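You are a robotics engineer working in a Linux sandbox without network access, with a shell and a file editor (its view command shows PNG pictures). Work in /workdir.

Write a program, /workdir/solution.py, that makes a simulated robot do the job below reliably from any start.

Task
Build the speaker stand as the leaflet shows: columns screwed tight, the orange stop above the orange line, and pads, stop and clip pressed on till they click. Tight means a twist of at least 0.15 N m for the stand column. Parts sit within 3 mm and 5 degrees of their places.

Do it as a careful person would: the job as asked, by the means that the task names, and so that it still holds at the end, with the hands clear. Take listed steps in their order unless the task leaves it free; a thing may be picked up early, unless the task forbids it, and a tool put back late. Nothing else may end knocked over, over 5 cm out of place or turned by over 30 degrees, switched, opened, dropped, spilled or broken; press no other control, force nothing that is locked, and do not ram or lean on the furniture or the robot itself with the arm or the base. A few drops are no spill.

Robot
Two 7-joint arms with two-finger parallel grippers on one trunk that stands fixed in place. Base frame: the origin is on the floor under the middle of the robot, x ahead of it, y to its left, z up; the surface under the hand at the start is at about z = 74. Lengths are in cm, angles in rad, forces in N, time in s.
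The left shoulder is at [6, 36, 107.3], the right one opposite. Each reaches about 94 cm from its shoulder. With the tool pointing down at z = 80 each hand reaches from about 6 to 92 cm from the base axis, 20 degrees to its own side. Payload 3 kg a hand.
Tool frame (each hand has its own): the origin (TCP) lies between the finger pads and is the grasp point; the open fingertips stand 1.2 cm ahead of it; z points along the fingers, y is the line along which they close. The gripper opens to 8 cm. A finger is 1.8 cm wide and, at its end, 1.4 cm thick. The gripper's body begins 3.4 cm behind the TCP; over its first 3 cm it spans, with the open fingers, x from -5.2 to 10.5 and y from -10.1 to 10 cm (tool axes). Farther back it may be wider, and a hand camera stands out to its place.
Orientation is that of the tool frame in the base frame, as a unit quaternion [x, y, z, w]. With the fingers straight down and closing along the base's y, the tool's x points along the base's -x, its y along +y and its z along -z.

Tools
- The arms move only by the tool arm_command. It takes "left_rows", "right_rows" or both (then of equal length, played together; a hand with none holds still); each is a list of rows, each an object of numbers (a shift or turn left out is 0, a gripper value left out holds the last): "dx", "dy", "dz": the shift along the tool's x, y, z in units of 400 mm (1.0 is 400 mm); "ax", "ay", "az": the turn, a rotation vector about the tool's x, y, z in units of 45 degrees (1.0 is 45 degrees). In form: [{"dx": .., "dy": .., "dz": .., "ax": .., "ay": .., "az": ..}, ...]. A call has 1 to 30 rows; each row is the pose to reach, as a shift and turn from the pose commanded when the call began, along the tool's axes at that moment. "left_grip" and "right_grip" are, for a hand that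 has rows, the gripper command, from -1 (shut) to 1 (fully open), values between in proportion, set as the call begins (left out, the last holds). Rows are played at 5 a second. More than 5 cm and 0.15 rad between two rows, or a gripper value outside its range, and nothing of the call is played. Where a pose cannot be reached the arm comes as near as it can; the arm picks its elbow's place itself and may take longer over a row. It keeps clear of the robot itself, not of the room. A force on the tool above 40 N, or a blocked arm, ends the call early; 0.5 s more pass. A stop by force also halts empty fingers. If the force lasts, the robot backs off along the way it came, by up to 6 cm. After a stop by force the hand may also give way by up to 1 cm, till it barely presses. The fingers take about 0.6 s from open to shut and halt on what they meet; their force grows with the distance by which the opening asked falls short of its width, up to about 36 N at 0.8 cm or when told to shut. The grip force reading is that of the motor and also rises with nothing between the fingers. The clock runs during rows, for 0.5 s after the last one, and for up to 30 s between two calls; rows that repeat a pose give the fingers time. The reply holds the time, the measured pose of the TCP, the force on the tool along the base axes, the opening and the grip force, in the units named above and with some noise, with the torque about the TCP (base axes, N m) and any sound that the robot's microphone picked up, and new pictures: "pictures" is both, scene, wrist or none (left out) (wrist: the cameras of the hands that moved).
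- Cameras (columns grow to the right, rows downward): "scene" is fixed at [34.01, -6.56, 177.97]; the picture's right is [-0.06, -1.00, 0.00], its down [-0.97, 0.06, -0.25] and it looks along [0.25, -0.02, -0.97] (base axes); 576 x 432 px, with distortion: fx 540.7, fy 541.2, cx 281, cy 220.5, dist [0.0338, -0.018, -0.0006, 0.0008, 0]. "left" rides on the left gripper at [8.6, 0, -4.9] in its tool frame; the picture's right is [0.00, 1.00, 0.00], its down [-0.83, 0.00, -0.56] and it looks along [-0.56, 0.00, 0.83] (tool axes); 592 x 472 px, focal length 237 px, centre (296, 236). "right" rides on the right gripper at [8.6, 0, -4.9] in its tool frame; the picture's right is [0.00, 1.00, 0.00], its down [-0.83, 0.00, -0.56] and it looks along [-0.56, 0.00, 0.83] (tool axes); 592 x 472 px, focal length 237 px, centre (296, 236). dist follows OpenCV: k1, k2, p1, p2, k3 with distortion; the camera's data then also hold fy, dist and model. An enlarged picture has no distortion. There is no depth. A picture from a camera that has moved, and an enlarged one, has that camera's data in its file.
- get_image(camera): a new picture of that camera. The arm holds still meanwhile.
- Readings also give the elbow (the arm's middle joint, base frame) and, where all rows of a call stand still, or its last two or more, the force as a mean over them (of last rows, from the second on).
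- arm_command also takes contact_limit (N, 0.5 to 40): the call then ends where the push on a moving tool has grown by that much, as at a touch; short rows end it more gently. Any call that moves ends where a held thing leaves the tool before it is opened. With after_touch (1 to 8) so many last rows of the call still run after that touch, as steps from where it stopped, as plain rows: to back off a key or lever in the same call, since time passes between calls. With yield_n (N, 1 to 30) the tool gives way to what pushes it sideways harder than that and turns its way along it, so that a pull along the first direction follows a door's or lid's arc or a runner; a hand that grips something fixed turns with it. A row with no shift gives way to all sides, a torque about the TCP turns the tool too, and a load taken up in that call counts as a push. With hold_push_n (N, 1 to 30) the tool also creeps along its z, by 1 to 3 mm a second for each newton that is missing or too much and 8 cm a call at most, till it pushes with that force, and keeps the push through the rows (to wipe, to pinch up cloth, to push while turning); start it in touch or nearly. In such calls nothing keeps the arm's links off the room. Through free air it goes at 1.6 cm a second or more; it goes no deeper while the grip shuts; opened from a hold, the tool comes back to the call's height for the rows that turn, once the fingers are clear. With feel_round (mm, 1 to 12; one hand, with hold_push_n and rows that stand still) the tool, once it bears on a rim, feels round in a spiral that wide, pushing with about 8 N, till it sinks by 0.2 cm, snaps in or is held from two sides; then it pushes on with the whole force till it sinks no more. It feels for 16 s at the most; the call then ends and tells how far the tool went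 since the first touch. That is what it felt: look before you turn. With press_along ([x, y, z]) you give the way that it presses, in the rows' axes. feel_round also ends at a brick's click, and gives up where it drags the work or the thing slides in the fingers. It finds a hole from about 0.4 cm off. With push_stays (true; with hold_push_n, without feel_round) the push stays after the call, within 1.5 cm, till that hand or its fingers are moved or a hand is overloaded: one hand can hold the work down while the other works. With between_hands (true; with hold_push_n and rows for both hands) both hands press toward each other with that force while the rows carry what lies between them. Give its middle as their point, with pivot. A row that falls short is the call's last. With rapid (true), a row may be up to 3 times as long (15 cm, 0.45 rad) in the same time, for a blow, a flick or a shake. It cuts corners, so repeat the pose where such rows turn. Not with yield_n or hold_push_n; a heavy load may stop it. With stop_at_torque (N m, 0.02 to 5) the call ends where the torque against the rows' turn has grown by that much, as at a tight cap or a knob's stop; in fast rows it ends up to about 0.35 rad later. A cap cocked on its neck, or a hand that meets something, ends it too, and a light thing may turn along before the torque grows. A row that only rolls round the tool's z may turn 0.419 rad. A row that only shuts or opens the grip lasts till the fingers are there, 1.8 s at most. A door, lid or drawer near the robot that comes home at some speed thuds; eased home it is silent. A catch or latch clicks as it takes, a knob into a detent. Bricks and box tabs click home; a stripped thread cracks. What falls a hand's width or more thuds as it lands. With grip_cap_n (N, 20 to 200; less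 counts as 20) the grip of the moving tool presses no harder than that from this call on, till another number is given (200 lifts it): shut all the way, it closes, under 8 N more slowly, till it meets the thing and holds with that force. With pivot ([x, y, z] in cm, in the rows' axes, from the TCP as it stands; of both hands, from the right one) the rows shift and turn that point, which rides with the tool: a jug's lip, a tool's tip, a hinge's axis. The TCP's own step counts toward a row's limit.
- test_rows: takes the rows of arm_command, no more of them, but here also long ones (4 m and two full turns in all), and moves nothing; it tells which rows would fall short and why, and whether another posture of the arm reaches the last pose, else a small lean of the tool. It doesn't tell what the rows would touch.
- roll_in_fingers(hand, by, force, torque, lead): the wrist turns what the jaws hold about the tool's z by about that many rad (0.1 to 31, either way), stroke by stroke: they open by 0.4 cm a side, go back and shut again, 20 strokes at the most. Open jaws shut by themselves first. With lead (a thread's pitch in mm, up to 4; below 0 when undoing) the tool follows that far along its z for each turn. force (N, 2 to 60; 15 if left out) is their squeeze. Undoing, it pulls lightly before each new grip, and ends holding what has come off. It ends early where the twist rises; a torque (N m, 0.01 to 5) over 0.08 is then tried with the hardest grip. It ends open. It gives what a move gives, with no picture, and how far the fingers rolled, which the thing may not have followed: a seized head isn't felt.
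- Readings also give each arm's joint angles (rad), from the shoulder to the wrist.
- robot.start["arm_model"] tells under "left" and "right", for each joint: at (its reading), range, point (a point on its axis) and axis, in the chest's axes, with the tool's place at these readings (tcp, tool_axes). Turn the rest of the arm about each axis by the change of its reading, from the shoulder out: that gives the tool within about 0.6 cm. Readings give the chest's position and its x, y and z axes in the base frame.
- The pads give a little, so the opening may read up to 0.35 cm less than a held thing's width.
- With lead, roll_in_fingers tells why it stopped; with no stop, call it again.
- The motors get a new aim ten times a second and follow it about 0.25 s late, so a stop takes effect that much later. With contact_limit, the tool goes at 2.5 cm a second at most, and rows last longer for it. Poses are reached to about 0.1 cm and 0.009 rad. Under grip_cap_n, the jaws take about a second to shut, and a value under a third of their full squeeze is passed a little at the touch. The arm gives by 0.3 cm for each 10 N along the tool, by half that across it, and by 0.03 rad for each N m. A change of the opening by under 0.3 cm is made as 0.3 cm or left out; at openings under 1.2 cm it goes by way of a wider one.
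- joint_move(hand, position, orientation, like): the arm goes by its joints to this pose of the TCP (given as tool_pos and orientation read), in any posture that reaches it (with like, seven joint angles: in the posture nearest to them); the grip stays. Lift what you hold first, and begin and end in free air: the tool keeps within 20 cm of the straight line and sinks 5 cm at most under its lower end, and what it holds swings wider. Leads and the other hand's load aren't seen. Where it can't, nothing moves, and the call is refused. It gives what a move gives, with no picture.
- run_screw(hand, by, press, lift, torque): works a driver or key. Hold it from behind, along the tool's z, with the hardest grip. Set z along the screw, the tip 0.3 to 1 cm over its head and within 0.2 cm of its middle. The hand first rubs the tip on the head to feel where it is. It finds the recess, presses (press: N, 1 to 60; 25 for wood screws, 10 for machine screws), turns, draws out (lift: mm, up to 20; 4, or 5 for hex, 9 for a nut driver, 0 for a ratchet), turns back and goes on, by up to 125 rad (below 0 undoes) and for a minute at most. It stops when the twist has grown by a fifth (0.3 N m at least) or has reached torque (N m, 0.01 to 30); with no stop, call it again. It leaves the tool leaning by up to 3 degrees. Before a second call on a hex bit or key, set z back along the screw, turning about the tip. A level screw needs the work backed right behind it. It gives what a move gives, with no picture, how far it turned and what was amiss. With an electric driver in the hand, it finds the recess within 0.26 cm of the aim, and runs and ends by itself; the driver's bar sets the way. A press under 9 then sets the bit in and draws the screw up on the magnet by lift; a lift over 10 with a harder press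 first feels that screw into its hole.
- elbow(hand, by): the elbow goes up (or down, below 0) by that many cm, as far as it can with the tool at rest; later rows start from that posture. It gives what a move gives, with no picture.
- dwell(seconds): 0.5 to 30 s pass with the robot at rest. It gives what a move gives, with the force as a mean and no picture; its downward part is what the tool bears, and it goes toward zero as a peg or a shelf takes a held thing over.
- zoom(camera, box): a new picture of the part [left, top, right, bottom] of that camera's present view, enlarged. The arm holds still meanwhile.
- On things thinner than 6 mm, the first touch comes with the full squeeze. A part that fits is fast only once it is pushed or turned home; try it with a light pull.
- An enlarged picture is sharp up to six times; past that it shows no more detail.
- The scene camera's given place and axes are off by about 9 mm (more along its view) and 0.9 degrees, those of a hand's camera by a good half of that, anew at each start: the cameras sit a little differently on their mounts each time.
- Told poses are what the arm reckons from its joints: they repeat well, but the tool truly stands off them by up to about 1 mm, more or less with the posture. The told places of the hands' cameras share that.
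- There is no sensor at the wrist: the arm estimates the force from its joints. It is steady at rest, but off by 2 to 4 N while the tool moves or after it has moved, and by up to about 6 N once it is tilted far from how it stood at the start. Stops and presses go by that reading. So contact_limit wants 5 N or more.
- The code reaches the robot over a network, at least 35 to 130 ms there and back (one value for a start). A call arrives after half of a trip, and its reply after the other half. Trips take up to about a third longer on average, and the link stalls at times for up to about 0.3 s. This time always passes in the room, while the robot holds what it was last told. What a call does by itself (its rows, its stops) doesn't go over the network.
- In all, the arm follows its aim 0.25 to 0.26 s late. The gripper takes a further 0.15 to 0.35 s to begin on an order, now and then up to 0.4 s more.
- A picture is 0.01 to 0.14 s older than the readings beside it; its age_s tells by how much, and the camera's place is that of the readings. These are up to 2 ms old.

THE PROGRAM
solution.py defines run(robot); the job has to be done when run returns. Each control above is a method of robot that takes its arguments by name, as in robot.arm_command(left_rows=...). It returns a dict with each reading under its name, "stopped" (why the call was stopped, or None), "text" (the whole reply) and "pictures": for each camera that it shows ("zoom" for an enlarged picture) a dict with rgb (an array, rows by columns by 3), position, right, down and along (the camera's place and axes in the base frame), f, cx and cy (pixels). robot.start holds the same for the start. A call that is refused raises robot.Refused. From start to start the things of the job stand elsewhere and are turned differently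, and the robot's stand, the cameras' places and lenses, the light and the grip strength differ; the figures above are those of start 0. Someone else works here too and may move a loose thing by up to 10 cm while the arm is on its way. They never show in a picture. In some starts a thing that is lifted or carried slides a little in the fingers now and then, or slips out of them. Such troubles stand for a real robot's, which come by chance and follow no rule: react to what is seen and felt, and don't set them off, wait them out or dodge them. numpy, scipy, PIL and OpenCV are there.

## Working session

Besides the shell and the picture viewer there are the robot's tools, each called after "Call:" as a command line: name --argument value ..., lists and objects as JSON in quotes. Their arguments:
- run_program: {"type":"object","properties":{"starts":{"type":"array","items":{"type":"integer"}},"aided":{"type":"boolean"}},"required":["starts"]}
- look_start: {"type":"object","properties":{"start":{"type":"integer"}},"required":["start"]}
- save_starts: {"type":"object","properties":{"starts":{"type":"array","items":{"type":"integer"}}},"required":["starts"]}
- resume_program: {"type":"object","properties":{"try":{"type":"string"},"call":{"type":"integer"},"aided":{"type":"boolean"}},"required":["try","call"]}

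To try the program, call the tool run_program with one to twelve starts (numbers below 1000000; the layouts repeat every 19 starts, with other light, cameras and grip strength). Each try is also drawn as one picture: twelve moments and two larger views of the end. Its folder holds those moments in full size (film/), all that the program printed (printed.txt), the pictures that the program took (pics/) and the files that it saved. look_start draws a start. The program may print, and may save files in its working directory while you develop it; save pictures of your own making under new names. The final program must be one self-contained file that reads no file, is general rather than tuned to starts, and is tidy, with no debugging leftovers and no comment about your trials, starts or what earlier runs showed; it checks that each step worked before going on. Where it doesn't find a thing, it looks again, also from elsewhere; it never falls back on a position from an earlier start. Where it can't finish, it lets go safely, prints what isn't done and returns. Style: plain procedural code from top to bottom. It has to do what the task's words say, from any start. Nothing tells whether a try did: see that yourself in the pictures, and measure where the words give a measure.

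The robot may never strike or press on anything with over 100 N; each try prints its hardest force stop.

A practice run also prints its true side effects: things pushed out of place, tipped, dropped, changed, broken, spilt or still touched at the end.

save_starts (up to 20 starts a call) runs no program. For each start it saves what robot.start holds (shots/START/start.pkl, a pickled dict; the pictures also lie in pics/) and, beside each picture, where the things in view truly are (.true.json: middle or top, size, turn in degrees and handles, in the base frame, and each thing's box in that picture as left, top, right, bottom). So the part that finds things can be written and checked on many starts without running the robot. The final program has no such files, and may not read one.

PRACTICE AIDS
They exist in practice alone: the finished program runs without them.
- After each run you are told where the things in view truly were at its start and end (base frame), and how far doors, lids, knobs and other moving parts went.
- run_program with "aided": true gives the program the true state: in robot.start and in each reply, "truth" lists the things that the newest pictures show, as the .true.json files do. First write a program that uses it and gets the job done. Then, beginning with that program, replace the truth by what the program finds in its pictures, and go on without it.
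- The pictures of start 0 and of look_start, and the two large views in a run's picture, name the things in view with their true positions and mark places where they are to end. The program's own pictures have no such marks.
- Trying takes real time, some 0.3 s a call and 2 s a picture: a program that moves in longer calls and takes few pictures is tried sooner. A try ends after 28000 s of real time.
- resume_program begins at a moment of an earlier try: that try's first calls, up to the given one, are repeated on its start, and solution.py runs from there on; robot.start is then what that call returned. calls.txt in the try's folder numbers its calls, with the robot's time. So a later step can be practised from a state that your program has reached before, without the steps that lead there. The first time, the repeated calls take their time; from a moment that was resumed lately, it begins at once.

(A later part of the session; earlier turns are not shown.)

```bash
cd /workdir; f(){ grep -v "#[0-9]*       \." runs/$1/out.txt | awk -v a=$2 -v b=$3 '$1>=a && $1<=b' | cut -c1-${4:-190}; }; f 029_start108 1368 1470 | head -40; echo; f 029_start105 1186 1300 | head -30
```

```text
1369.0 #594 SABOTAGE frame 0 0.25 [-21.3, -2.8, 12.4]
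1372.2 #596 PRINT Trying again: the frame slipped out of the fingers.
1378.0 #601   scan frame v174 n=2 0.67 [62.3, -40.0, 75.9] err [0.09, 0.13, 0.11] dyaw -0.1 tilt 0.3/0 | 0.29 [56.8, -41.1, 84.0] err [-5.47, -1.0, 8.19] dyaw 0.9 tilt 3.9/0
1378.0 #601    see frame v175 share 0.21 moved [-0.33, -1.41, -0.47] err [-0.31, -1.47, 11.52] dyaw 0.7 tilt 3.9/0
1378.0 #602    pegs v176 0.67
1378.0 #603    pegs v177 0.00
1378.0 #603   plan take the frame 4.4 right [62.3, -40.0, 75.9] yaw -1 tilt 0.00 -> yaw -1 tilt 0.00 w 3.5
1386.6 #607    see frame v178 share 0.76 moved [-0.01, 0.0, -0.09] err [0.09, 0.13, 0.02] dyaw -0.1 tilt 0.2/0
1387.6 #609    see frame v179 share 0.76 moved [-0.0, -0.0, -0.01] err [0.09, 0.13, 0.01] dyaw -0.1 tilt 0.2/0
1393.8 #614    held frame v180 shares [0.6, 0.36, 0.6, 0.26] moved [0.04, 0.15, -0.02] offset [0.04, 6.89, 1.35] err [0.08, 0.15, -0.04] dyaw -0.0 tilt 0.4/0
1397.6 #617    see plate v181 share 0.75 moved [-0.04, 0.04, 0.08] err [0.01, 0.11, 0.06] dyaw 0.6 tilt 0.1/0
1398.7 #619    held frame v182 shares [0.66, 0.45, 0.37, 0.21] moved [-0.05, -0.0, 0.03] offset [-0.01, 6.89, 1.38] err [0.13, 0.13, -0.0] dyaw 0.3 tilt 0.3/0
1398.7 #620    see plate v183 share 0.72 moved [0.05, -0.02, -0.01] err [0.05, 0.09, 0.05] dyaw 0.8 tilt 0.5/0
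1403.5 #623    seat frame [0.03, -0.0, 0.01] tilt 0.4 
1403.5 #624    held frame v184 shares [0.67, 0.32, 0.67, 0.26] moved [0.04, 0.01, -0.05] offset [0.03, 6.9, 1.34] err [0.08, 0.08, 0.01] dyaw -0.2 tilt 0.6/0
1403.5 #625    see plate v185 share 0.66 moved [-0.05, 0.06, 0.03] err [0.0, 0.15, 0.07] dyaw 0.3 tilt 0.3/0
1403.5 #625    seat frame [-0.02, -0.04, 0.03] tilt 0.4 
1406.8 #628    see plate v186 share 0.71 moved [0.05, -0.0, -0.02] err [0.06, 0.15, 0.05] dyaw 0.6 tilt 0.5/0
1406.8 #629    see frame v187 share 0.75 moved [0.03, -0.0, -0.07] err [0.1, 0.17, 0.04] dyaw -0.1 tilt 0.0/0
1406.8 #629    seat frame [-0.04, -0.03, -0.01] tilt 0.4 
1406.8 #629    seat frame [-0.04, -0.03, -0.01] tilt 0.4 
1406.8 #629 DONE frame
1406.8 #629 MOUNT pad [67.9, -25.5, 84.4] real 1447 cpu 194
1406.8 #629   plan take the pad 9.4 right [53.9, 8.4, 74.4] yaw 90 tilt -0.00 -> yaw -0 tilt 0.00 w 3.0
1416.2 #633    see pad v188 share 0.81 moved [-0.7, -0.05, -0.02] err [0.14, 0.07, -0.02] tilt 0.2/0
1417.1 #635    see pad v189 share 0.81 moved [-0.0, 0.04, -0.03] err [0.14, 0.12, -0.05] tilt 0.3/0
1423.2 #640    held pad v190 shares [0.75, 0.74, 0.73, 0.16] moved [-0.04, -0.02, -0.05] offset [-0.11, -0.07, 1.39] err [0.03, 0.19, -0.05] tilt 1.0/0
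1428.2 #643    see frame v191 share 0.74 moved [-0.07, -0.08, -0.01] err [0.03, 0.09, 0.03] dyaw -0.2 tilt 0.2/0
1428.2 #643   plan hold the frame 7.0
1440.5 #650    held pad v192 shares [0.63, 0.63, 0.29, 0.16] moved [-0.03, 0.17, 0.06] offset [-0.13, 0.1, 1.45] err [0.19, 0.09, -0.05] tilt 0.4/1
1440.5 #651    see frame v193 share 0.64 moved [0.01, 0.02, -0.0] err [0.04, 0.12, 0.03] dyaw -0.1 tilt 0.3/0
1461.8 #660    see frame v194 share 0.63 moved [0.05, -0.15, 0.03] err [-0.01, 0.07, 0.06] dyaw 0.8 tilt 0.3/0
1461.8 #661    see pad v195 share 0.82 moved [0.1, -0.15, -0.09] err [0.14, 0.09, -0.02] tilt 0.6/0
1461.8 #661    seat pad [0.01, -0.06, -0.1] tilt 0.5 
1461.8 #661    seat pad [0.01, -0.06, -0.1] tilt 0.5 
1461.8 #661 DONE pad
1461.8 #661 MOUNT pad [67.9, -12.2, 84.4] real 1537 cpu 198
1461.8 #661   plan take the pad 11.0 left [53.9, 2.4, 74.4] yaw -75 tilt -0.00 -> yaw -0 tilt 0.00 w 3.0

1187.2 #508 SABOTAGE frame 0 0.40 [17.6, -5.6, 12.5]
1190.2 #510 PRINT Trying again: the frame slipped out of the fingers.
1196.2 #515   scan frame v153 n=2 0.72 [52.4, -33.7, 75.4] err [0.18, 0.04, -0.0] dyaw -179.0 tilt 4.5/5 | 0.29 [47.1, -35.4, 84.1] err [-5.12, -1.72, 8.67] dyaw 178.3 tilt 1.7/5
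1196.2 #515    see frame v154 share 0.24 moved [-1.06, 0.73, -0.25] err [-0.51, 0.76, 12.12] dyaw -0.7 tilt 2.0/5
1196.2 #516    pegs v155 0.04
1196.2 #517    pegs v156 0.92
1196.2 #517   plan take the frame 11.6 right [52.4, -33.7, 75.4] yaw 3 tilt 0.00 -> yaw 4 tilt -0.00 w 3.5
1205.1 #521    see frame v157 share 0.86 moved [-0.08, -0.04, 0.01] err [0.11, 0.0, 0.0] dyaw 1.0 tilt 4.9/5
1206.2 #523    see frame v158 share 0.86 moved [0.0, -0.0, -0.01] err [0.11, 0.0, -0.0] dyaw 0.9 tilt 4.8/5
1212.8 #528    held frame v159 shares [0.79, 0.39, 0.52, 0.32] moved [-0.0, 0.0, -0.02] offset [2.26, 6.75, 1.26] err [0.13, 0.04, -0.02] dyaw 0.2 tilt 5.5/6
1217.3 #532    see plate v160 share 0.73 moved [-0.1, -0.05, 0.04] err [0.03, 0.04, 0.0] dyaw -0.1 tilt 0.3/0
1218.5 #534    held frame v161 shares [0.77, 0.77, 0.76, 0.36] moved [-0.02, 0.01, 0.05] offset [2.24, 6.76, 1.31] err [0.14, 0.04, 0.04] dyaw 0.9 tilt 0.7/1
1218.5 #535    see plate v162 share 0.80 moved [0.05, 0.04, 0.02] err [0.08, 0.07, 0.02] dyaw 0.2 tilt 0.2/0
1224.1 #539    seat frame [0.04, 0.02, 0.0] tilt 0.1 
1224.1 #540    held frame v163 shares [0.79, 0.51, 0.79, 0.31] moved [0.04, 0.01, -0.01] offset [2.28, 6.77, 1.3] err [0.08, -0.02, 0.03] dyaw 0.0 tilt 0.0/0
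1224.1 #541    see plate v164 share 0.71 moved [-0.04, -0.01, -0.02] err [0.05, 0.06, 0.0] dyaw 0.1 tilt 0.2/0
1224.1 #541    seat frame [-0.02, 0.07, 0.03] tilt 0.2 
1227.4 #544    see plate v165 share 0.71 moved [0.0, 0.03, -0.02] err [0.05, 0.09, -0.02] dyaw -0.2 tilt 0.2/0
1227.4 #545    see frame v166 share 0.80 moved [-0.0, 0.04, -0.04] err [0.08, 0.02, -0.0] dyaw 0.1 tilt 0.0/0
1227.4 #545    seat frame [-0.0, 0.06, 0.02] tilt 0.3 
1227.4 #545    seat frame [-0.0, 0.06, 0.02] tilt 0.3 
1227.4 #545 DONE frame
1227.4 #545 MOUNT pad [66.0, -21.8, 84.4] real 1279 cpu 163
1227.4 #545   plan take the pad 9.5 right [43.3, 20.9, 74.4] yaw 105 tilt -0.00 -> yaw 4 tilt 0.00 w 3.0
1237.4 #549    see pad v167 share 0.77 moved [0.08, 0.0, -0.03] err [0.18, 0.05, -0.02] tilt 0.2/0
1238.4 #551    see pad v168 share 0.77 moved [-0.01, 0.02, -0.02] err [0.18, 0.07, -0.04] tilt 0.5/0
1244.4 #556    held pad v169 shares [0.7, 0.72, 0.7, 0.16] moved [-0.2, -0.07, 0.06] offset [-0.18, -0.11, 1.6] err [0.11, 0.19, -0.14] tilt 1.5/0
1250.0 #559    see frame v170 share 0.77 moved [-0.02, -0.09, 0.04] err [0.07, -0.07, 0.04] dyaw 0.1 tilt 0.1/0
1250.0 #559   plan hold the frame 6.7
1262.4 #566    held pad v171 shares [0.72, 0.22, 0.56, 0.23] moved [-0.1, 0.11, -0.04] offset [-0.28, 0.01, 1.57] err [0.3, -0.01, -0.03] tilt 1.6/2
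```

View /workdir/runs/029_start108/film.png

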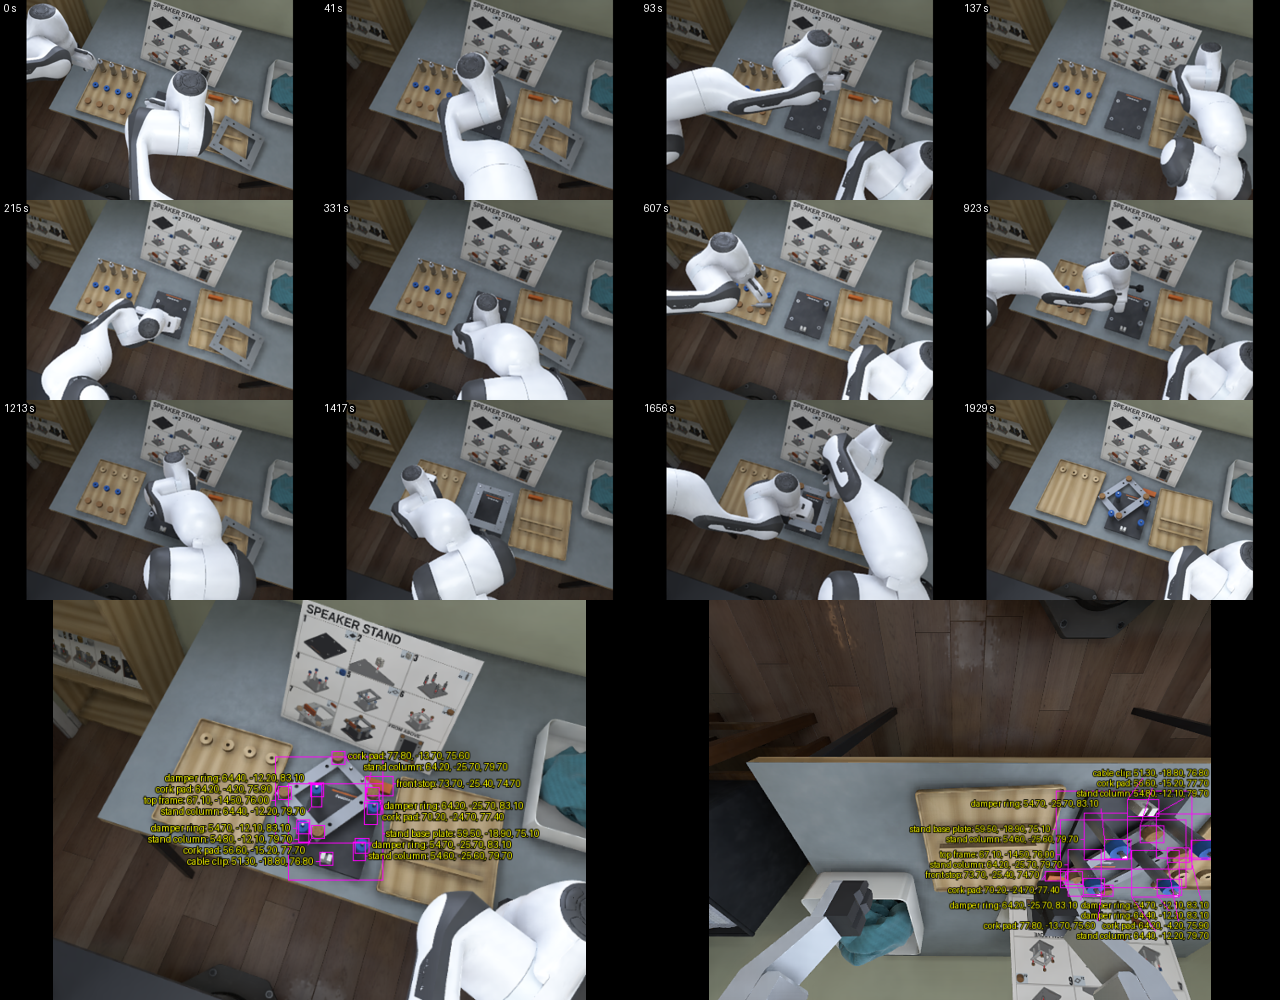

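```bash
cd /workdir; g(){ awk -v a=$2 -v b=$3 '$1>=a && $1<=b' runs/$1/out.txt | cut -c1-${4:-170}; }; g 029_start108 1690 1725 | head -30; echo; grep -v "#[0-9]*       \." runs/029_start105/out.txt | awk '$1>1330 && $1<1600' | cut -c1-170 | grep -v "seat\|pegs" | head -50
```

```text
1690.5 #798       . r 1 {'grip_cap_n': 200, 'right_grip': -0.375} [74.81, -38.76, 83.47] yaw 93 tilt -0.26 F [-1.2, -1.5, -0.2] o 2.48 
1690.5 #799    see stop v227 share 0.88 moved [-0.0, 0.03, -0.07] err [0.09, 0.17, -0.12] dyaw -0.0 tilt 0.4/0
1691.4 #800       . r 1  [74.82, -38.76, 83.47] yaw 93 tilt -0.27 F [-0.1, -2.5, 0.2] o 2.48 
1691.4 #801    see stop v228 share 0.88 moved [-0.01, 0.0, -0.02] err [0.07, 0.16, -0.14] dyaw -0.1 tilt 0.4/0
1692.4 #802       . r 1  [74.73, -38.74, 80.75] yaw 93 tilt -0.27 F [-2.3, -0.6, -0.5] o 2.48 
1695.4 #803       . r 12 {'contact_limit': 10} [74.81, -38.79, 77.33] yaw 93 tilt -0.27 F [0.0, -0.7, -1.1] o 2.48 
1696.6 #804       . r 1 {'grip_cap_n': 200, 'right_grip': -1.0} [74.8, -38.78, 77.33] yaw 93 tilt -0.27 F [0.1, -0.7, -1.1] o 1.29 
1697.6 #805       . r 2  [74.78, -38.77, 79.88] yaw 93 tilt -0.27 F [-0.2, -1.1, -1.6] o 1.29 
1697.6 #806    held stop v229 shares [0.93, 0.78, 0.91, 0.51] moved [-0.05, -0.04, -0.17] offset [0.32, -0.02, 2.91] err [-0.01, 0.18, 0.09] dyaw 0.3 tilt 0.4/0
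1699.1 #807       . r 4  [74.75, -38.77, 90.96] yaw 93 tilt -0.27 F [0.2, -0.9, -2.0] o 1.29 
1700.7 #808       . r 5  [70.95, -27.13, 90.94] yaw 90 tilt -0.26 F [-0.2, -1.8, -0.9] o 1.29 
1700.7 #808 SABOTAGE stop 0 0.60 [-8.0, -11.5, 12.6]
1702.3 #809       . r 1 {'grip_cap_n': 200, 'right_grip': 1.0} [70.96, -27.26, 90.92] yaw 89 tilt -0.26 F [-0.9, -1.9, -0.2] o 8.01 ['heard: thud']
1703.9 #810       . r 1 {'grip_cap_n': 200, 'right_grip': -1.0} [70.96, -27.25, 90.92] yaw 89 tilt -0.26 F [-1.0, -1.9, -0.2] o 0.0 
1703.9 #810 PRINT Trying again: the stop slipped out of the fingers.
1705.5 #811       . r 5  [71.03, -27.21, 96.9] yaw 89 tilt -0.26 F [1.1, -2.1, -0.2] o 0.0 
1706.7 #812       . r 2  [70.99, -27.18, 102.13] yaw 89 tilt -0.26 F [0.5, -1.5, 0.7] o 0.0 
1710.3 #813       . r 15  [69.17, -27.59, 102.21] yaw 8 tilt 0.15 F [-0.5, -1.8, -0.4] o 0.0 
1711.8 #814       . r 1 {'grip_cap_n': 200, 'right_grip': 1.0} [69.18, -27.58, 102.19] yaw 8 tilt 0.15 F [-0.6, -2.2, -1.4] o 8.01 
1711.8 #815   scan stop v230 n=4 
1711.8 #815    see stop v231 share 0.21 moved [0.92, -0.28, -0.03] err [1.13, -0.2, 14.0] dyaw 8.2 tilt 0.3/56
1715.7 #816       . r 5  [57.85, -19.81, 102.13] yaw 18 tilt 0.15 F [0.0, -1.2, -0.4] o 8.01 
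1715.7 #817   scan stop v232 n=7 0.21 [71.3, -20.9, 76.2] err [-0.85, 5.98, 0.86] dyaw 1.4 tilt 89.8/56
1715.7 #817    see stop v233 share 0.38 moved [-1.29, 0.79, 0.02] err [-1.09, 0.87, 14.04] dyaw -5.1 tilt 0.5/56
1720.5 #818       . r 2  [57.84, -19.81, 105.73] yaw 18 tilt 0.15 F [0.5, -1.4, -2.4] o 8.01 
1721.9 #819       . r 4  [67.03, -26.89, 105.68] yaw 9 tilt -0.09 F [-1.2, -0.5, -0.1] o 8.01 
1721.9 #820    see stop v234 share 0.28 moved [0.42, 0.09, -0.02] err [-0.68, 0.97, 14.03] dyaw -5.0 tilt 0.5/56
1721.9 #820   inspect stop v235 0.38 -> 0.51 [71.0, -27.0, 74.1] up 1.0 err [0.16, -0.06, 0.12] dyaw 0.8 tilt 0.1/56
1721.9 #820   plan drag the stop 43.6

1332.1 #605 SABOTAGE pad 1 0.29 [-15.5, -6.3, 12.9]
1335.3 #607 PRINT Trying again: the pad slipped out of the fingers.
1357.5 #616   scan pad v183 n=50 0.78 [48.1, 12.0, 74.4] err [0.01, 0.05, 0.0] tilt 0.0/0 | 0.76 [43.4, 8.9, 74.4] err [0.1, -0.01, 0.0] tilt 0.0/0 | 0.74 [61.7, 9.0, 75.
1357.5 #616    see pad v184 share 0.25 moved [-0.74, -1.3, 0.15] err [-0.95, -1.78, 13.23] tilt 0.1/35
1374.5 #622    see pad v185 share 0.53 moved [-0.48, 0.43, 0.77] err [13.11, -2.61, 0.77] tilt 179.5/0
1374.5 #622   inspect pad v186 0.74 -> 0.43 [61.2, 9.4, 75.1] up 1.0 err [13.13, -2.62, 0.75] tilt 0.4/0
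1386.5 #627    see pad v187 share 0.30 moved [-0.23, -0.08, 0.07] err [0.1, 0.06, -0.63] tilt 0.2/35
1386.5 #627   inspect pad v188 0.52 -> 0.56 [50.3, 0.4, 75.9] up -0.0 err [0.04, -0.05, 0.08] tilt 90.2/35
1399.5 #632    see pad v189 share 0.50 moved [-0.5, 0.45, 0.75] err [11.28, 3.66, 0.06] tilt 179.5/35
1399.5 #632   inspect pad v190 0.59 -> 0.41 [61.3, 3.4, 75.1] up 1.0 err [11.29, 3.65, 0.04] tilt 0.4/35
1404.5 #636    see pad v191 share 0.09 moved [1.17, -0.57, -0.0] err [-8.46, -8.44, 0.4] tilt 90.0/0
1404.5 #636   inspect pad v192 0.54 -> 0.19 [32.7, -1.6, 75.4] up -0.0 err [-11.02, -9.86, 0.3] tilt 90.1/0
1415.5 #641    see pad v193 share 0.30 moved [-0.53, -0.35, -0.02] err [-4.3, -9.81, 0.79] tilt 89.7/0
1415.5 #641   inspect pad v194 0.40 -> 0.30 [37.0, -0.1, 76.0] up -0.0 err [-5.65, -9.01, 0.9] tilt 90.0/0
1426.4 #646    see pad v195 share 0.25 moved [-1.27, 0.92, 0.15] err [14.08, -3.47, 0.96] tilt 90.0/0
1426.4 #646   inspect pad v196 0.33 -> 0.44 [61.3, 9.3, 75.2] up 1.0 err [13.24, -2.67, 0.78] tilt 0.4/0
1426.4 #646   plan take the pad 9.5 left [43.4, 9.0, 74.4] yaw -120 tilt 0.00 -> yaw -176 tilt -0.00 w 3.0
1436.2 #650    see pad v197 share 0.88 moved [-0.01, 0.01, -0.03] err [0.12, 0.07, -0.04] tilt 0.1/0
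1437.2 #652    see pad v198 share 0.87 moved [0.01, 0.01, -0.01] err [0.13, 0.08, -0.05] tilt 0.1/0
1443.5 #657    held pad v199 shares [0.71, 0.73, 0.69, 0.37] moved [-0.15, 0.01, 0.03] offset [-0.21, 0.07, 1.54] err [0.06, 0.03, -0.11] tilt 1.1/0
1447.7 #660    see frame v200 share 0.74 moved [0.08, 0.08, -0.05] err [0.2, 0.1, -0.04] dyaw -0.5 tilt 0.2/0
1447.7 #660   plan hold the frame 5.8
1458.3 #667    held pad v201 shares [0.71, 0.7, 0.73, 0.17] moved [0.04, -0.1, 0.04] offset [-0.17, -0.03, 1.58] err [0.03, 0.08, -0.07] tilt 1.6/1
1458.3 #668    see frame v202 share 0.74 moved [-0.02, -0.0, 0.03] err [0.18, 0.1, -0.01] dyaw -0.4 tilt 0.2/0
1473.1 #677    see frame v203 share 0.72 moved [-0.04, 0.05, -0.02] err [0.13, 0.05, -0.03] dyaw -0.3 tilt 0.2/0
1473.1 #678    see pad v204 share 0.87 moved [-0.04, 0.06, -0.06] err [0.2, 0.13, -0.03] tilt 0.3/0
1473.1 #678 DONE pad
1473.1 #678 MOUNT pad [49.4, -23.0, 84.3] real 1529 cpu 190
1473.1 #678   plan take the pad 9.2 right [48.2, 12.1, 74.4] yaw 90 tilt -0.00 -> yaw 4 tilt -0.00 w 3.0
1488.8 #685    see pad v205 share 0.74 moved [0.03, -0.07, -0.01] err [0.12, 0.06, -0.04] tilt 0.2/0
1489.8 #687    see pad v206 share 0.76 moved [-0.01, 0.03, -0.01] err [0.1, 0.08, -0.05] tilt 0.4/0
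1496.0 #692    held pad v207 shares [0.76, 0.18, 0.76, 0.22] moved [-0.06, -0.08, -0.05] offset [-0.09, -0.09, 1.47] err [0.13, 0.21, -0.06] tilt 0.9/0
1500.6 #695    see frame v208 share 0.82 moved [-0.01, 0.05, 0.05] err [0.12, 0.1, 0.02] dyaw 0.2 tilt 0.1/0
1500.6 #695   plan hold the frame 5.8
1513.1 #702    held pad v209 shares [0.73, 0.73, 0.72, 0.23] moved [-0.04, 0.08, 0.01] offset [-0.13, -0.01, 1.48] err [0.2, 0.01, 0.04] tilt 0.4/1
1513.1 #703    see frame v210 share 0.75 moved [-0.02, -0.02, 0.01] err [0.11, 0.08, 0.03] dyaw 0.2 tilt 0.1/0
1530.0 #712    see frame v211 share 0.78 moved [-0.04, 0.02, -0.03] err [0.07, 0.09, 0.01] dyaw 0.5 tilt 0.1/0
1530.0 #713    see pad v212 share 0.77 moved [0.05, -0.02, -0.09] err [0.17, 0.0, -0.06] tilt 0.2/0
1530.0 #713 DONE pad
1530.0 #713 MOUNT pad [48.4, -9.6, 84.4] real 1602 cpu 193
1530.0 #713   plan take the pad 29.9 left [50.3, 0.4, 75.9] yaw -111 tilt 0.00 -> yaw -180 tilt -0.00 w 3.0
1542.4 #720    see pad v213 share 0.28 moved [0.07, 0.23, -0.01] err [0.09, 0.19, 0.06] tilt 90.5/35
1542.4 #720 PRINT Trying again: the pad is not where it was.
1551.4 #726   scan pad v214 n=9 0.52 [65.0, -8.5, 85.9] err [-0.43, 0.44, 0.83] tilt 89.9/0 | 0.45 [50.3, -0.2, 74.0] err [0.33, -0.03, -1.08] tilt 0.1/35 | 0.41 [34.5, -
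1551.4 #726    see pad v215 share 0.43 moved [0.63, 1.38, -0.07] err [0.63, 1.35, 0.0] tilt 90.0/35
1563.7 #732    see pad v216 share 0.27 moved [-0.27, -0.2, -0.01] err [-0.66, 0.28, 0.82] tilt 89.9/0
1563.7 #732   inspect pad v217 0.52 -> 0.81 [65.1, -8.5, 84.4] up 1.0 err [0.16, 0.02, -0.01] tilt 0.1/0
1563.7 #732   plan take the pad 11.5 left [65.1, -8.5, 84.4] yaw -45 tilt 0.00 -> yaw -176 tilt 0.00 w 3.0
1579.4 #738    see pad v218 share 0.86 moved [-0.01, 0.08, -0.01] err [0.15, 0.1, -0.02] tilt 0.1/0
1580.4 #740    see pad v219 share 0.86 moved [-0.02, 0.01, -0.01] err [0.13, 0.11, -0.03] tilt 0.2/0
```

```bash
cd /workdir; ls; wc -l src/*.py solution.py; cat build.sh
```

```text
__pycache__
build.sh
dev
mont.py
old
pics
runs
shots
solution.py
src
start0
    61 src/a_shapes.py
   202 src/b_vision.py
   149 src/c_world.py
   199 src/d_arms.py
   214 src/e_look.py
   443 src/f_work.py
  1268 solution.py
  2536 total
#!/bin/bash
cd /workdir
if [ "$1" = final ]; then cat src/*.py > solution.py; else cat src/*.py dev/appendix.py $1 > solution.py; fi
python3 -m py_compile solution.py && wc -l solution.py
```

```bash
cd /workdir; cat src/e_look.py
```

```text
# ---------------------------------------------------------------- looking

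def view_of(arm, picture):
    """A picture with the camera's pose as the robot tells it."""
    screens = [thing for thing in known('plate', 'frame', 'leaflet', 'basket') if thing['seen']]
    screens += [arm['load'], other(arm)] if arm['load'] else [other(arm)]
    return dict(eye=np.array(picture['position'], float), f=picture['f'], tool=(arm['place'], arm['axes']),
                axes=np.array([picture['right'], picture['down'], picture['along']], float),
                centre=np.array([picture['cx'], picture['cy']]) - 0.5, opening=arm['opening'],
                image=np.log(picture['rgb'].astype(np.float32) + 25), screens=screens)


def trimmed(view, trim):
    """The view with its camera shifted and turned on its mount by trim."""
    axes = view['tool'][1]
    return dict(view, eye=view['eye'] + axes @ trim[:3], axes=view['axes'] @ turn(axes @ trim[3:6]).T)


def foresee(arm, place, axes):
    """The geometry of the whole view that the arm's camera has at a pose of the tool."""
    first = trimmed(arm['first view'], arm['trim'])
    change = axes @ first['tool'][1].T
    return dict(first, eye=place + change @ (first['eye'] - first['tool'][0]), axes=first['axes'] @ change.T,
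                tool=(place, axes), opening=arm['opening'])


def photograph(arm, points):
    """A new picture of the arm's camera, enlarged to show these points."""
    whole = foresee(arm, arm['place'], arm['axes'])
    size = np.array(whole['image'].shape[1::-1], float)
    pixels = np.clip(project(whole, points)[0], 0, size)
    low, high = pixels.min(0), pixels.max(0)
    half = size * np.clip(1.15 * ((high - low) / size).max(), 0.17, 1) / 2
    centre = np.clip((low + high) / 2, half, size - half)
    corners = np.r_[centre - half, centre + half].round().astype(int).tolist()
    return view_of(arm, arm['robot'].zoom(camera=arm['name'], box=corners)['pictures']['zoom'])


def look(arm, points, margin=0.0):
    points = np.vstack([points + margin * (a * X + b * Y) for a, b in CORNERS])
    return trimmed(photograph(arm, points), arm['trim'])


def go_to_look(arms, target, height, side=0.0, tilt=0.2):
    """Brings one of the arms to where its camera sees target from that height, from about that side; gives the arm."""
    area, options = target + lattice(*[np.linspace(-0.45, 0.45, 5) * height] * 2, 0), []
    for arm in arms:
        outward = unit((target - arm['shoulder']) * [1, 1, 0])
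        for angle, lower, back in lattice(wrap(YAWS), (0, 0.25, 0.5), (0, 5, 10, 15)):
            axes = down(heading(outward) - arm['side'] * (side + angle), tilt - lower)
            view = foresee(arm, np.zeros(3), axes)
            ray = view['axes'][2] - 0.15 * view['axes'][1]
            place = target + ray * height / ray[2] - view['eye'] - back * outward
            cost = effort(arm, place, axes, 8, THINGS) + 4 * abs(angle) + 14 * lower + 0.4 * back
            if cost < np.inf:
                cost += 20 * np.mean(~unhidden(dict(foresee(arm, place, axes), opening=8), area))
                options.append((cost + 0.1 * abs(target[1] - 20 * arm['side']), arm, place, axes))
    arm, place, axes = cheapest(options, 'look there')
    park(other(arm))
    if np.linalg.norm(arm['place'] - place) > 3 or np.trace(arm['axes'].T @ axes) < 2.98:
        travel(arm, place, axes)
    if arm['opening'] < 7:
        set_fingers(arm, 8)
    return arm


def face_frame(arm, frame):
    """Turns the frame's axes so that its pegs are where the picture shows them; tells whether that was plain."""
    ways, shares = (frame['axes'], frame['axes'] @ turn(Z * np.pi)), []
    for axes in ways:
        view = look(arm, points_of(dict(frame, kind='pegs', axes=axes)), 1.5)
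        shares.append(fit(view, 'pegs', frame['place'], axes, [0.1, 0.1, 0.05, 0.002, 0.002, 0.005], 0.2)[2])
    frame['axes'] = ways[np.argmax(shares)]
    return max(shares) > 0.25 and 0 < min(shares) < 0.6 * max(shares)


def is_fresh(thing):
    """Whether a find is something else than a small part that has been seen already."""
    return thing['kind'] not in SIZES or all(
        np.linalg.norm(middle_of(thing) - middle_of(seen)) > (2.6 if seen['kind'] == thing['kind'] else 1.2)
        for seen in known(*SIZES) if seen['seen'])


def inspect(arms, suspect):
    """The small part that a near, slanting look shows best where one is suspected."""
    kind, middle = suspect['kind'], middle_of(suspect)
    try:
        view = look(go_to_look(arms, middle, 20, 0, -0.1), points_of(suspect), 2.5)
    except RuntimeError as trouble:
        print(trouble)
        return dict(suspect, share=0.0)
    found = [recognise(view, kind, rests_of(kind, True), np.r_[middle[:2], level], 2.5, rise=0.3, tries=10)
             for level in levels_at(middle)] + [recheck(view, suspect, rise=0.3)]
    best = max(found, key=lambda thing: thing['share'])
    return dict(best, share=best['share'] * (0.8 + 0.2 * distinctness(view, best, tinted(view, kind))))


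def sift(arms, suspects):
    """Inspects the suspects in their order, till one is plainly what it seems."""
    found, done = [], []
    for suspect in suspects:
        if suspect['share'] > 0.3 and is_fresh(suspect) and len(done) < 6:
            if all(np.linalg.norm(middle_of(suspect) - middle) > 2 for middle in done):
                done.append(middle_of(suspect))
                found.append(inspect(arms, suspect))
                if found[-1]['share'] > 0.68:
                    break
    return found


def find(kind, middles, reach, arms=ARMS, again=False):
    """Looks round these places, from one side after another, till every thing of this kind has been seen.

    A thing that is looked for again may have toppled; it is likely near the place, but not where it was just missed.
    """
    def ranked(things):
        for thing in things:
            thing['share'] -= doubt * sum(np.linalg.norm(thing['place'] - place) < 2.5 for place in MISSED_AT)
        return sorted(things, key=lambda it: 0.01 * again * np.linalg.norm((it['place'] - target)[:2]) - it['share'])

    for side, tilt, doubt in ((0, 0.15 if kind in ENTRY else -0.1, 0.15), (1.6, 0.3, 0.15), (-0.9, 0.1, 0)):
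        for middle in middles:
            missing = [thing for thing in known(kind) if not thing['seen']]
            if not missing:
                return
            target = np.r_[middle[:2], TABLE + 1]
            try:
                arm = go_to_look(arms, target, 33, side, tilt)
            except RuntimeError as trouble:
                print(trouble)
                continue
            view = look(arm, target[None], reach + (2 if kind in SIZES else 12))
            found = scan(view, kind, target, reach, again)
            if again:
                found += [recheck(view, thing, rise=0.3) for thing in missing if abs(thing['axes'][2]).max() > 0.99]
            if again and kind in SIZES:
                found = sift(arms, ranked(found))
            for thing in ranked(found):
                if missing and thing['share'] > FOUND[kind] and is_fresh(thing):
                    if kind != 'frame' or face_frame(arm, thing):
                        missing.pop(0).update(thing, seen=True)


def lose(thing, why='is not where it was'):
    """Raises, and leaves the thing to be looked for again."""
    thing['seen'] = False
    MISSED_AT.append(thing['place'])
    raise RuntimeError(f"the {thing['kind']} {why}")


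def locate(arm, thing, rise=0.1):
    """Corrects a thing's pose from a close look and tells by how much; raises if it is not there any more."""
    found = recheck(look(arm, points_of(thing), 1.5), thing, rise=rise)
    if found['share'] < 0.8 * FOUND[thing['kind']]:
        lose(thing)
    moved = np.linalg.norm(found['place'] - thing['place'])
    thing.update(found)
    return moved


def note_load(arm, part):
    arm.update(load=part, offset=(part['place'] - arm['place']) @ arm['axes'], lie=arm['axes'].T @ part['axes'])


def locate_load(arm):
    """Measures how the held part lies in the fingers."""
    part = arm['load']
    view = look(arm, points_of(part), 0.6)
    tries = [fit(view, part['kind'], part['place'] + arm['axes'][:, 2] * slid, part['axes'],
                 [0.15, 0.08, 0.25, 0.015, 0.04, 0.015], 0.3, arm['axes']) for slid in (0, 0.4, -0.4, 0.8)]
    place, axes, share = max(zip((0.05, 0, 0, 0), tries), key=lambda entry: entry[0] + entry[1][2])[1]
    if share < 0.3:
        SHUNNED.append((arm['name'], arm['place'], arm['axes']))
        raise RuntimeError(f"the {part['kind']} lies badly in the fingers")
    part.update(place=place, axes=axes)
    note_load(arm, part)


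def calibrate(arm, plate):
    """Finds how the camera sits on its mount, and the plate's pose, from views of the plate from several sides."""
    views = []
    for side, tilt, height in ((0, 0.0, 28), (-1.1, 0.1, 20), (0, 0.6, 23),
                               (0.3, -0.15, 17), (1.2, 0.1, 20), (2.4, 0.3, 24)):
        go_to_look([arm], plate['place'], height, side, tilt)
        views.append(photograph(arm, plate['place'] + lattice((-14, 14), (-14, 14), 0)))
    marks = CREASES['plate'][CREASES['plate'][:, 2] == 0][::7, :3]

    def misses(guess):
        errors = [guess[:3] / 0.6, guess[3:6] / 0.01, [(guess[8] - TABLE - 1.4) / 0.02]]
        for view, shown, pixels, depth in sightings:
            expected = project(trimmed(view, guess), guess[6:9] + shown @ turn(Z * guess[9]).T)[0]
            errors.append(((expected - pixels) * depth[:, None] / view['f']).ravel() / 0.1)
        return np.concatenate(errors)

    guess = np.r_[np.zeros(6), plate['place'], heading(plate['axes'][:, 0])]
    for reach in (2.5, 0.6, 0.3):
        sightings = []
        rests = [(Z * z * reach, turn(Z * (guess[9] + angle))) for angle in (-0.03, 0, 0.03) for z in (-0.4, 0, 0.4)]
        for view in views:
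            seen = trimmed(view, guess)
            tries = [fit(seen, 'plate', place, axes, [1, 1, 1, 0.02, 0.02, 0.05])
                     for _, place, axes in search(seen, 'plate', rests, guess[6:9], reach, 0.25)[:3]]
            place, axes, share = max(tries, key=lambda entry: entry[2], default=(0, 0, 0))
            if share > FOUND['plate']:
                shown = marks[unhidden(seen, place + marks @ axes.T)]
                sightings.append((view, shown, *project(seen, place + shown @ axes.T)))
        guess = least_squares(misses, guess, loss='soft_l1').x
    if len(sightings) < 5 or np.sqrt(np.mean(misses(guess)[7:] ** 2)) > 0.6:
        plate['seen'] = False
        raise RuntimeError('the views of the plate do not agree')
    arm['trim'] = guess[:6]
    plate.update(place=guess[6:9], axes=turn(Z * guess[9]))
```

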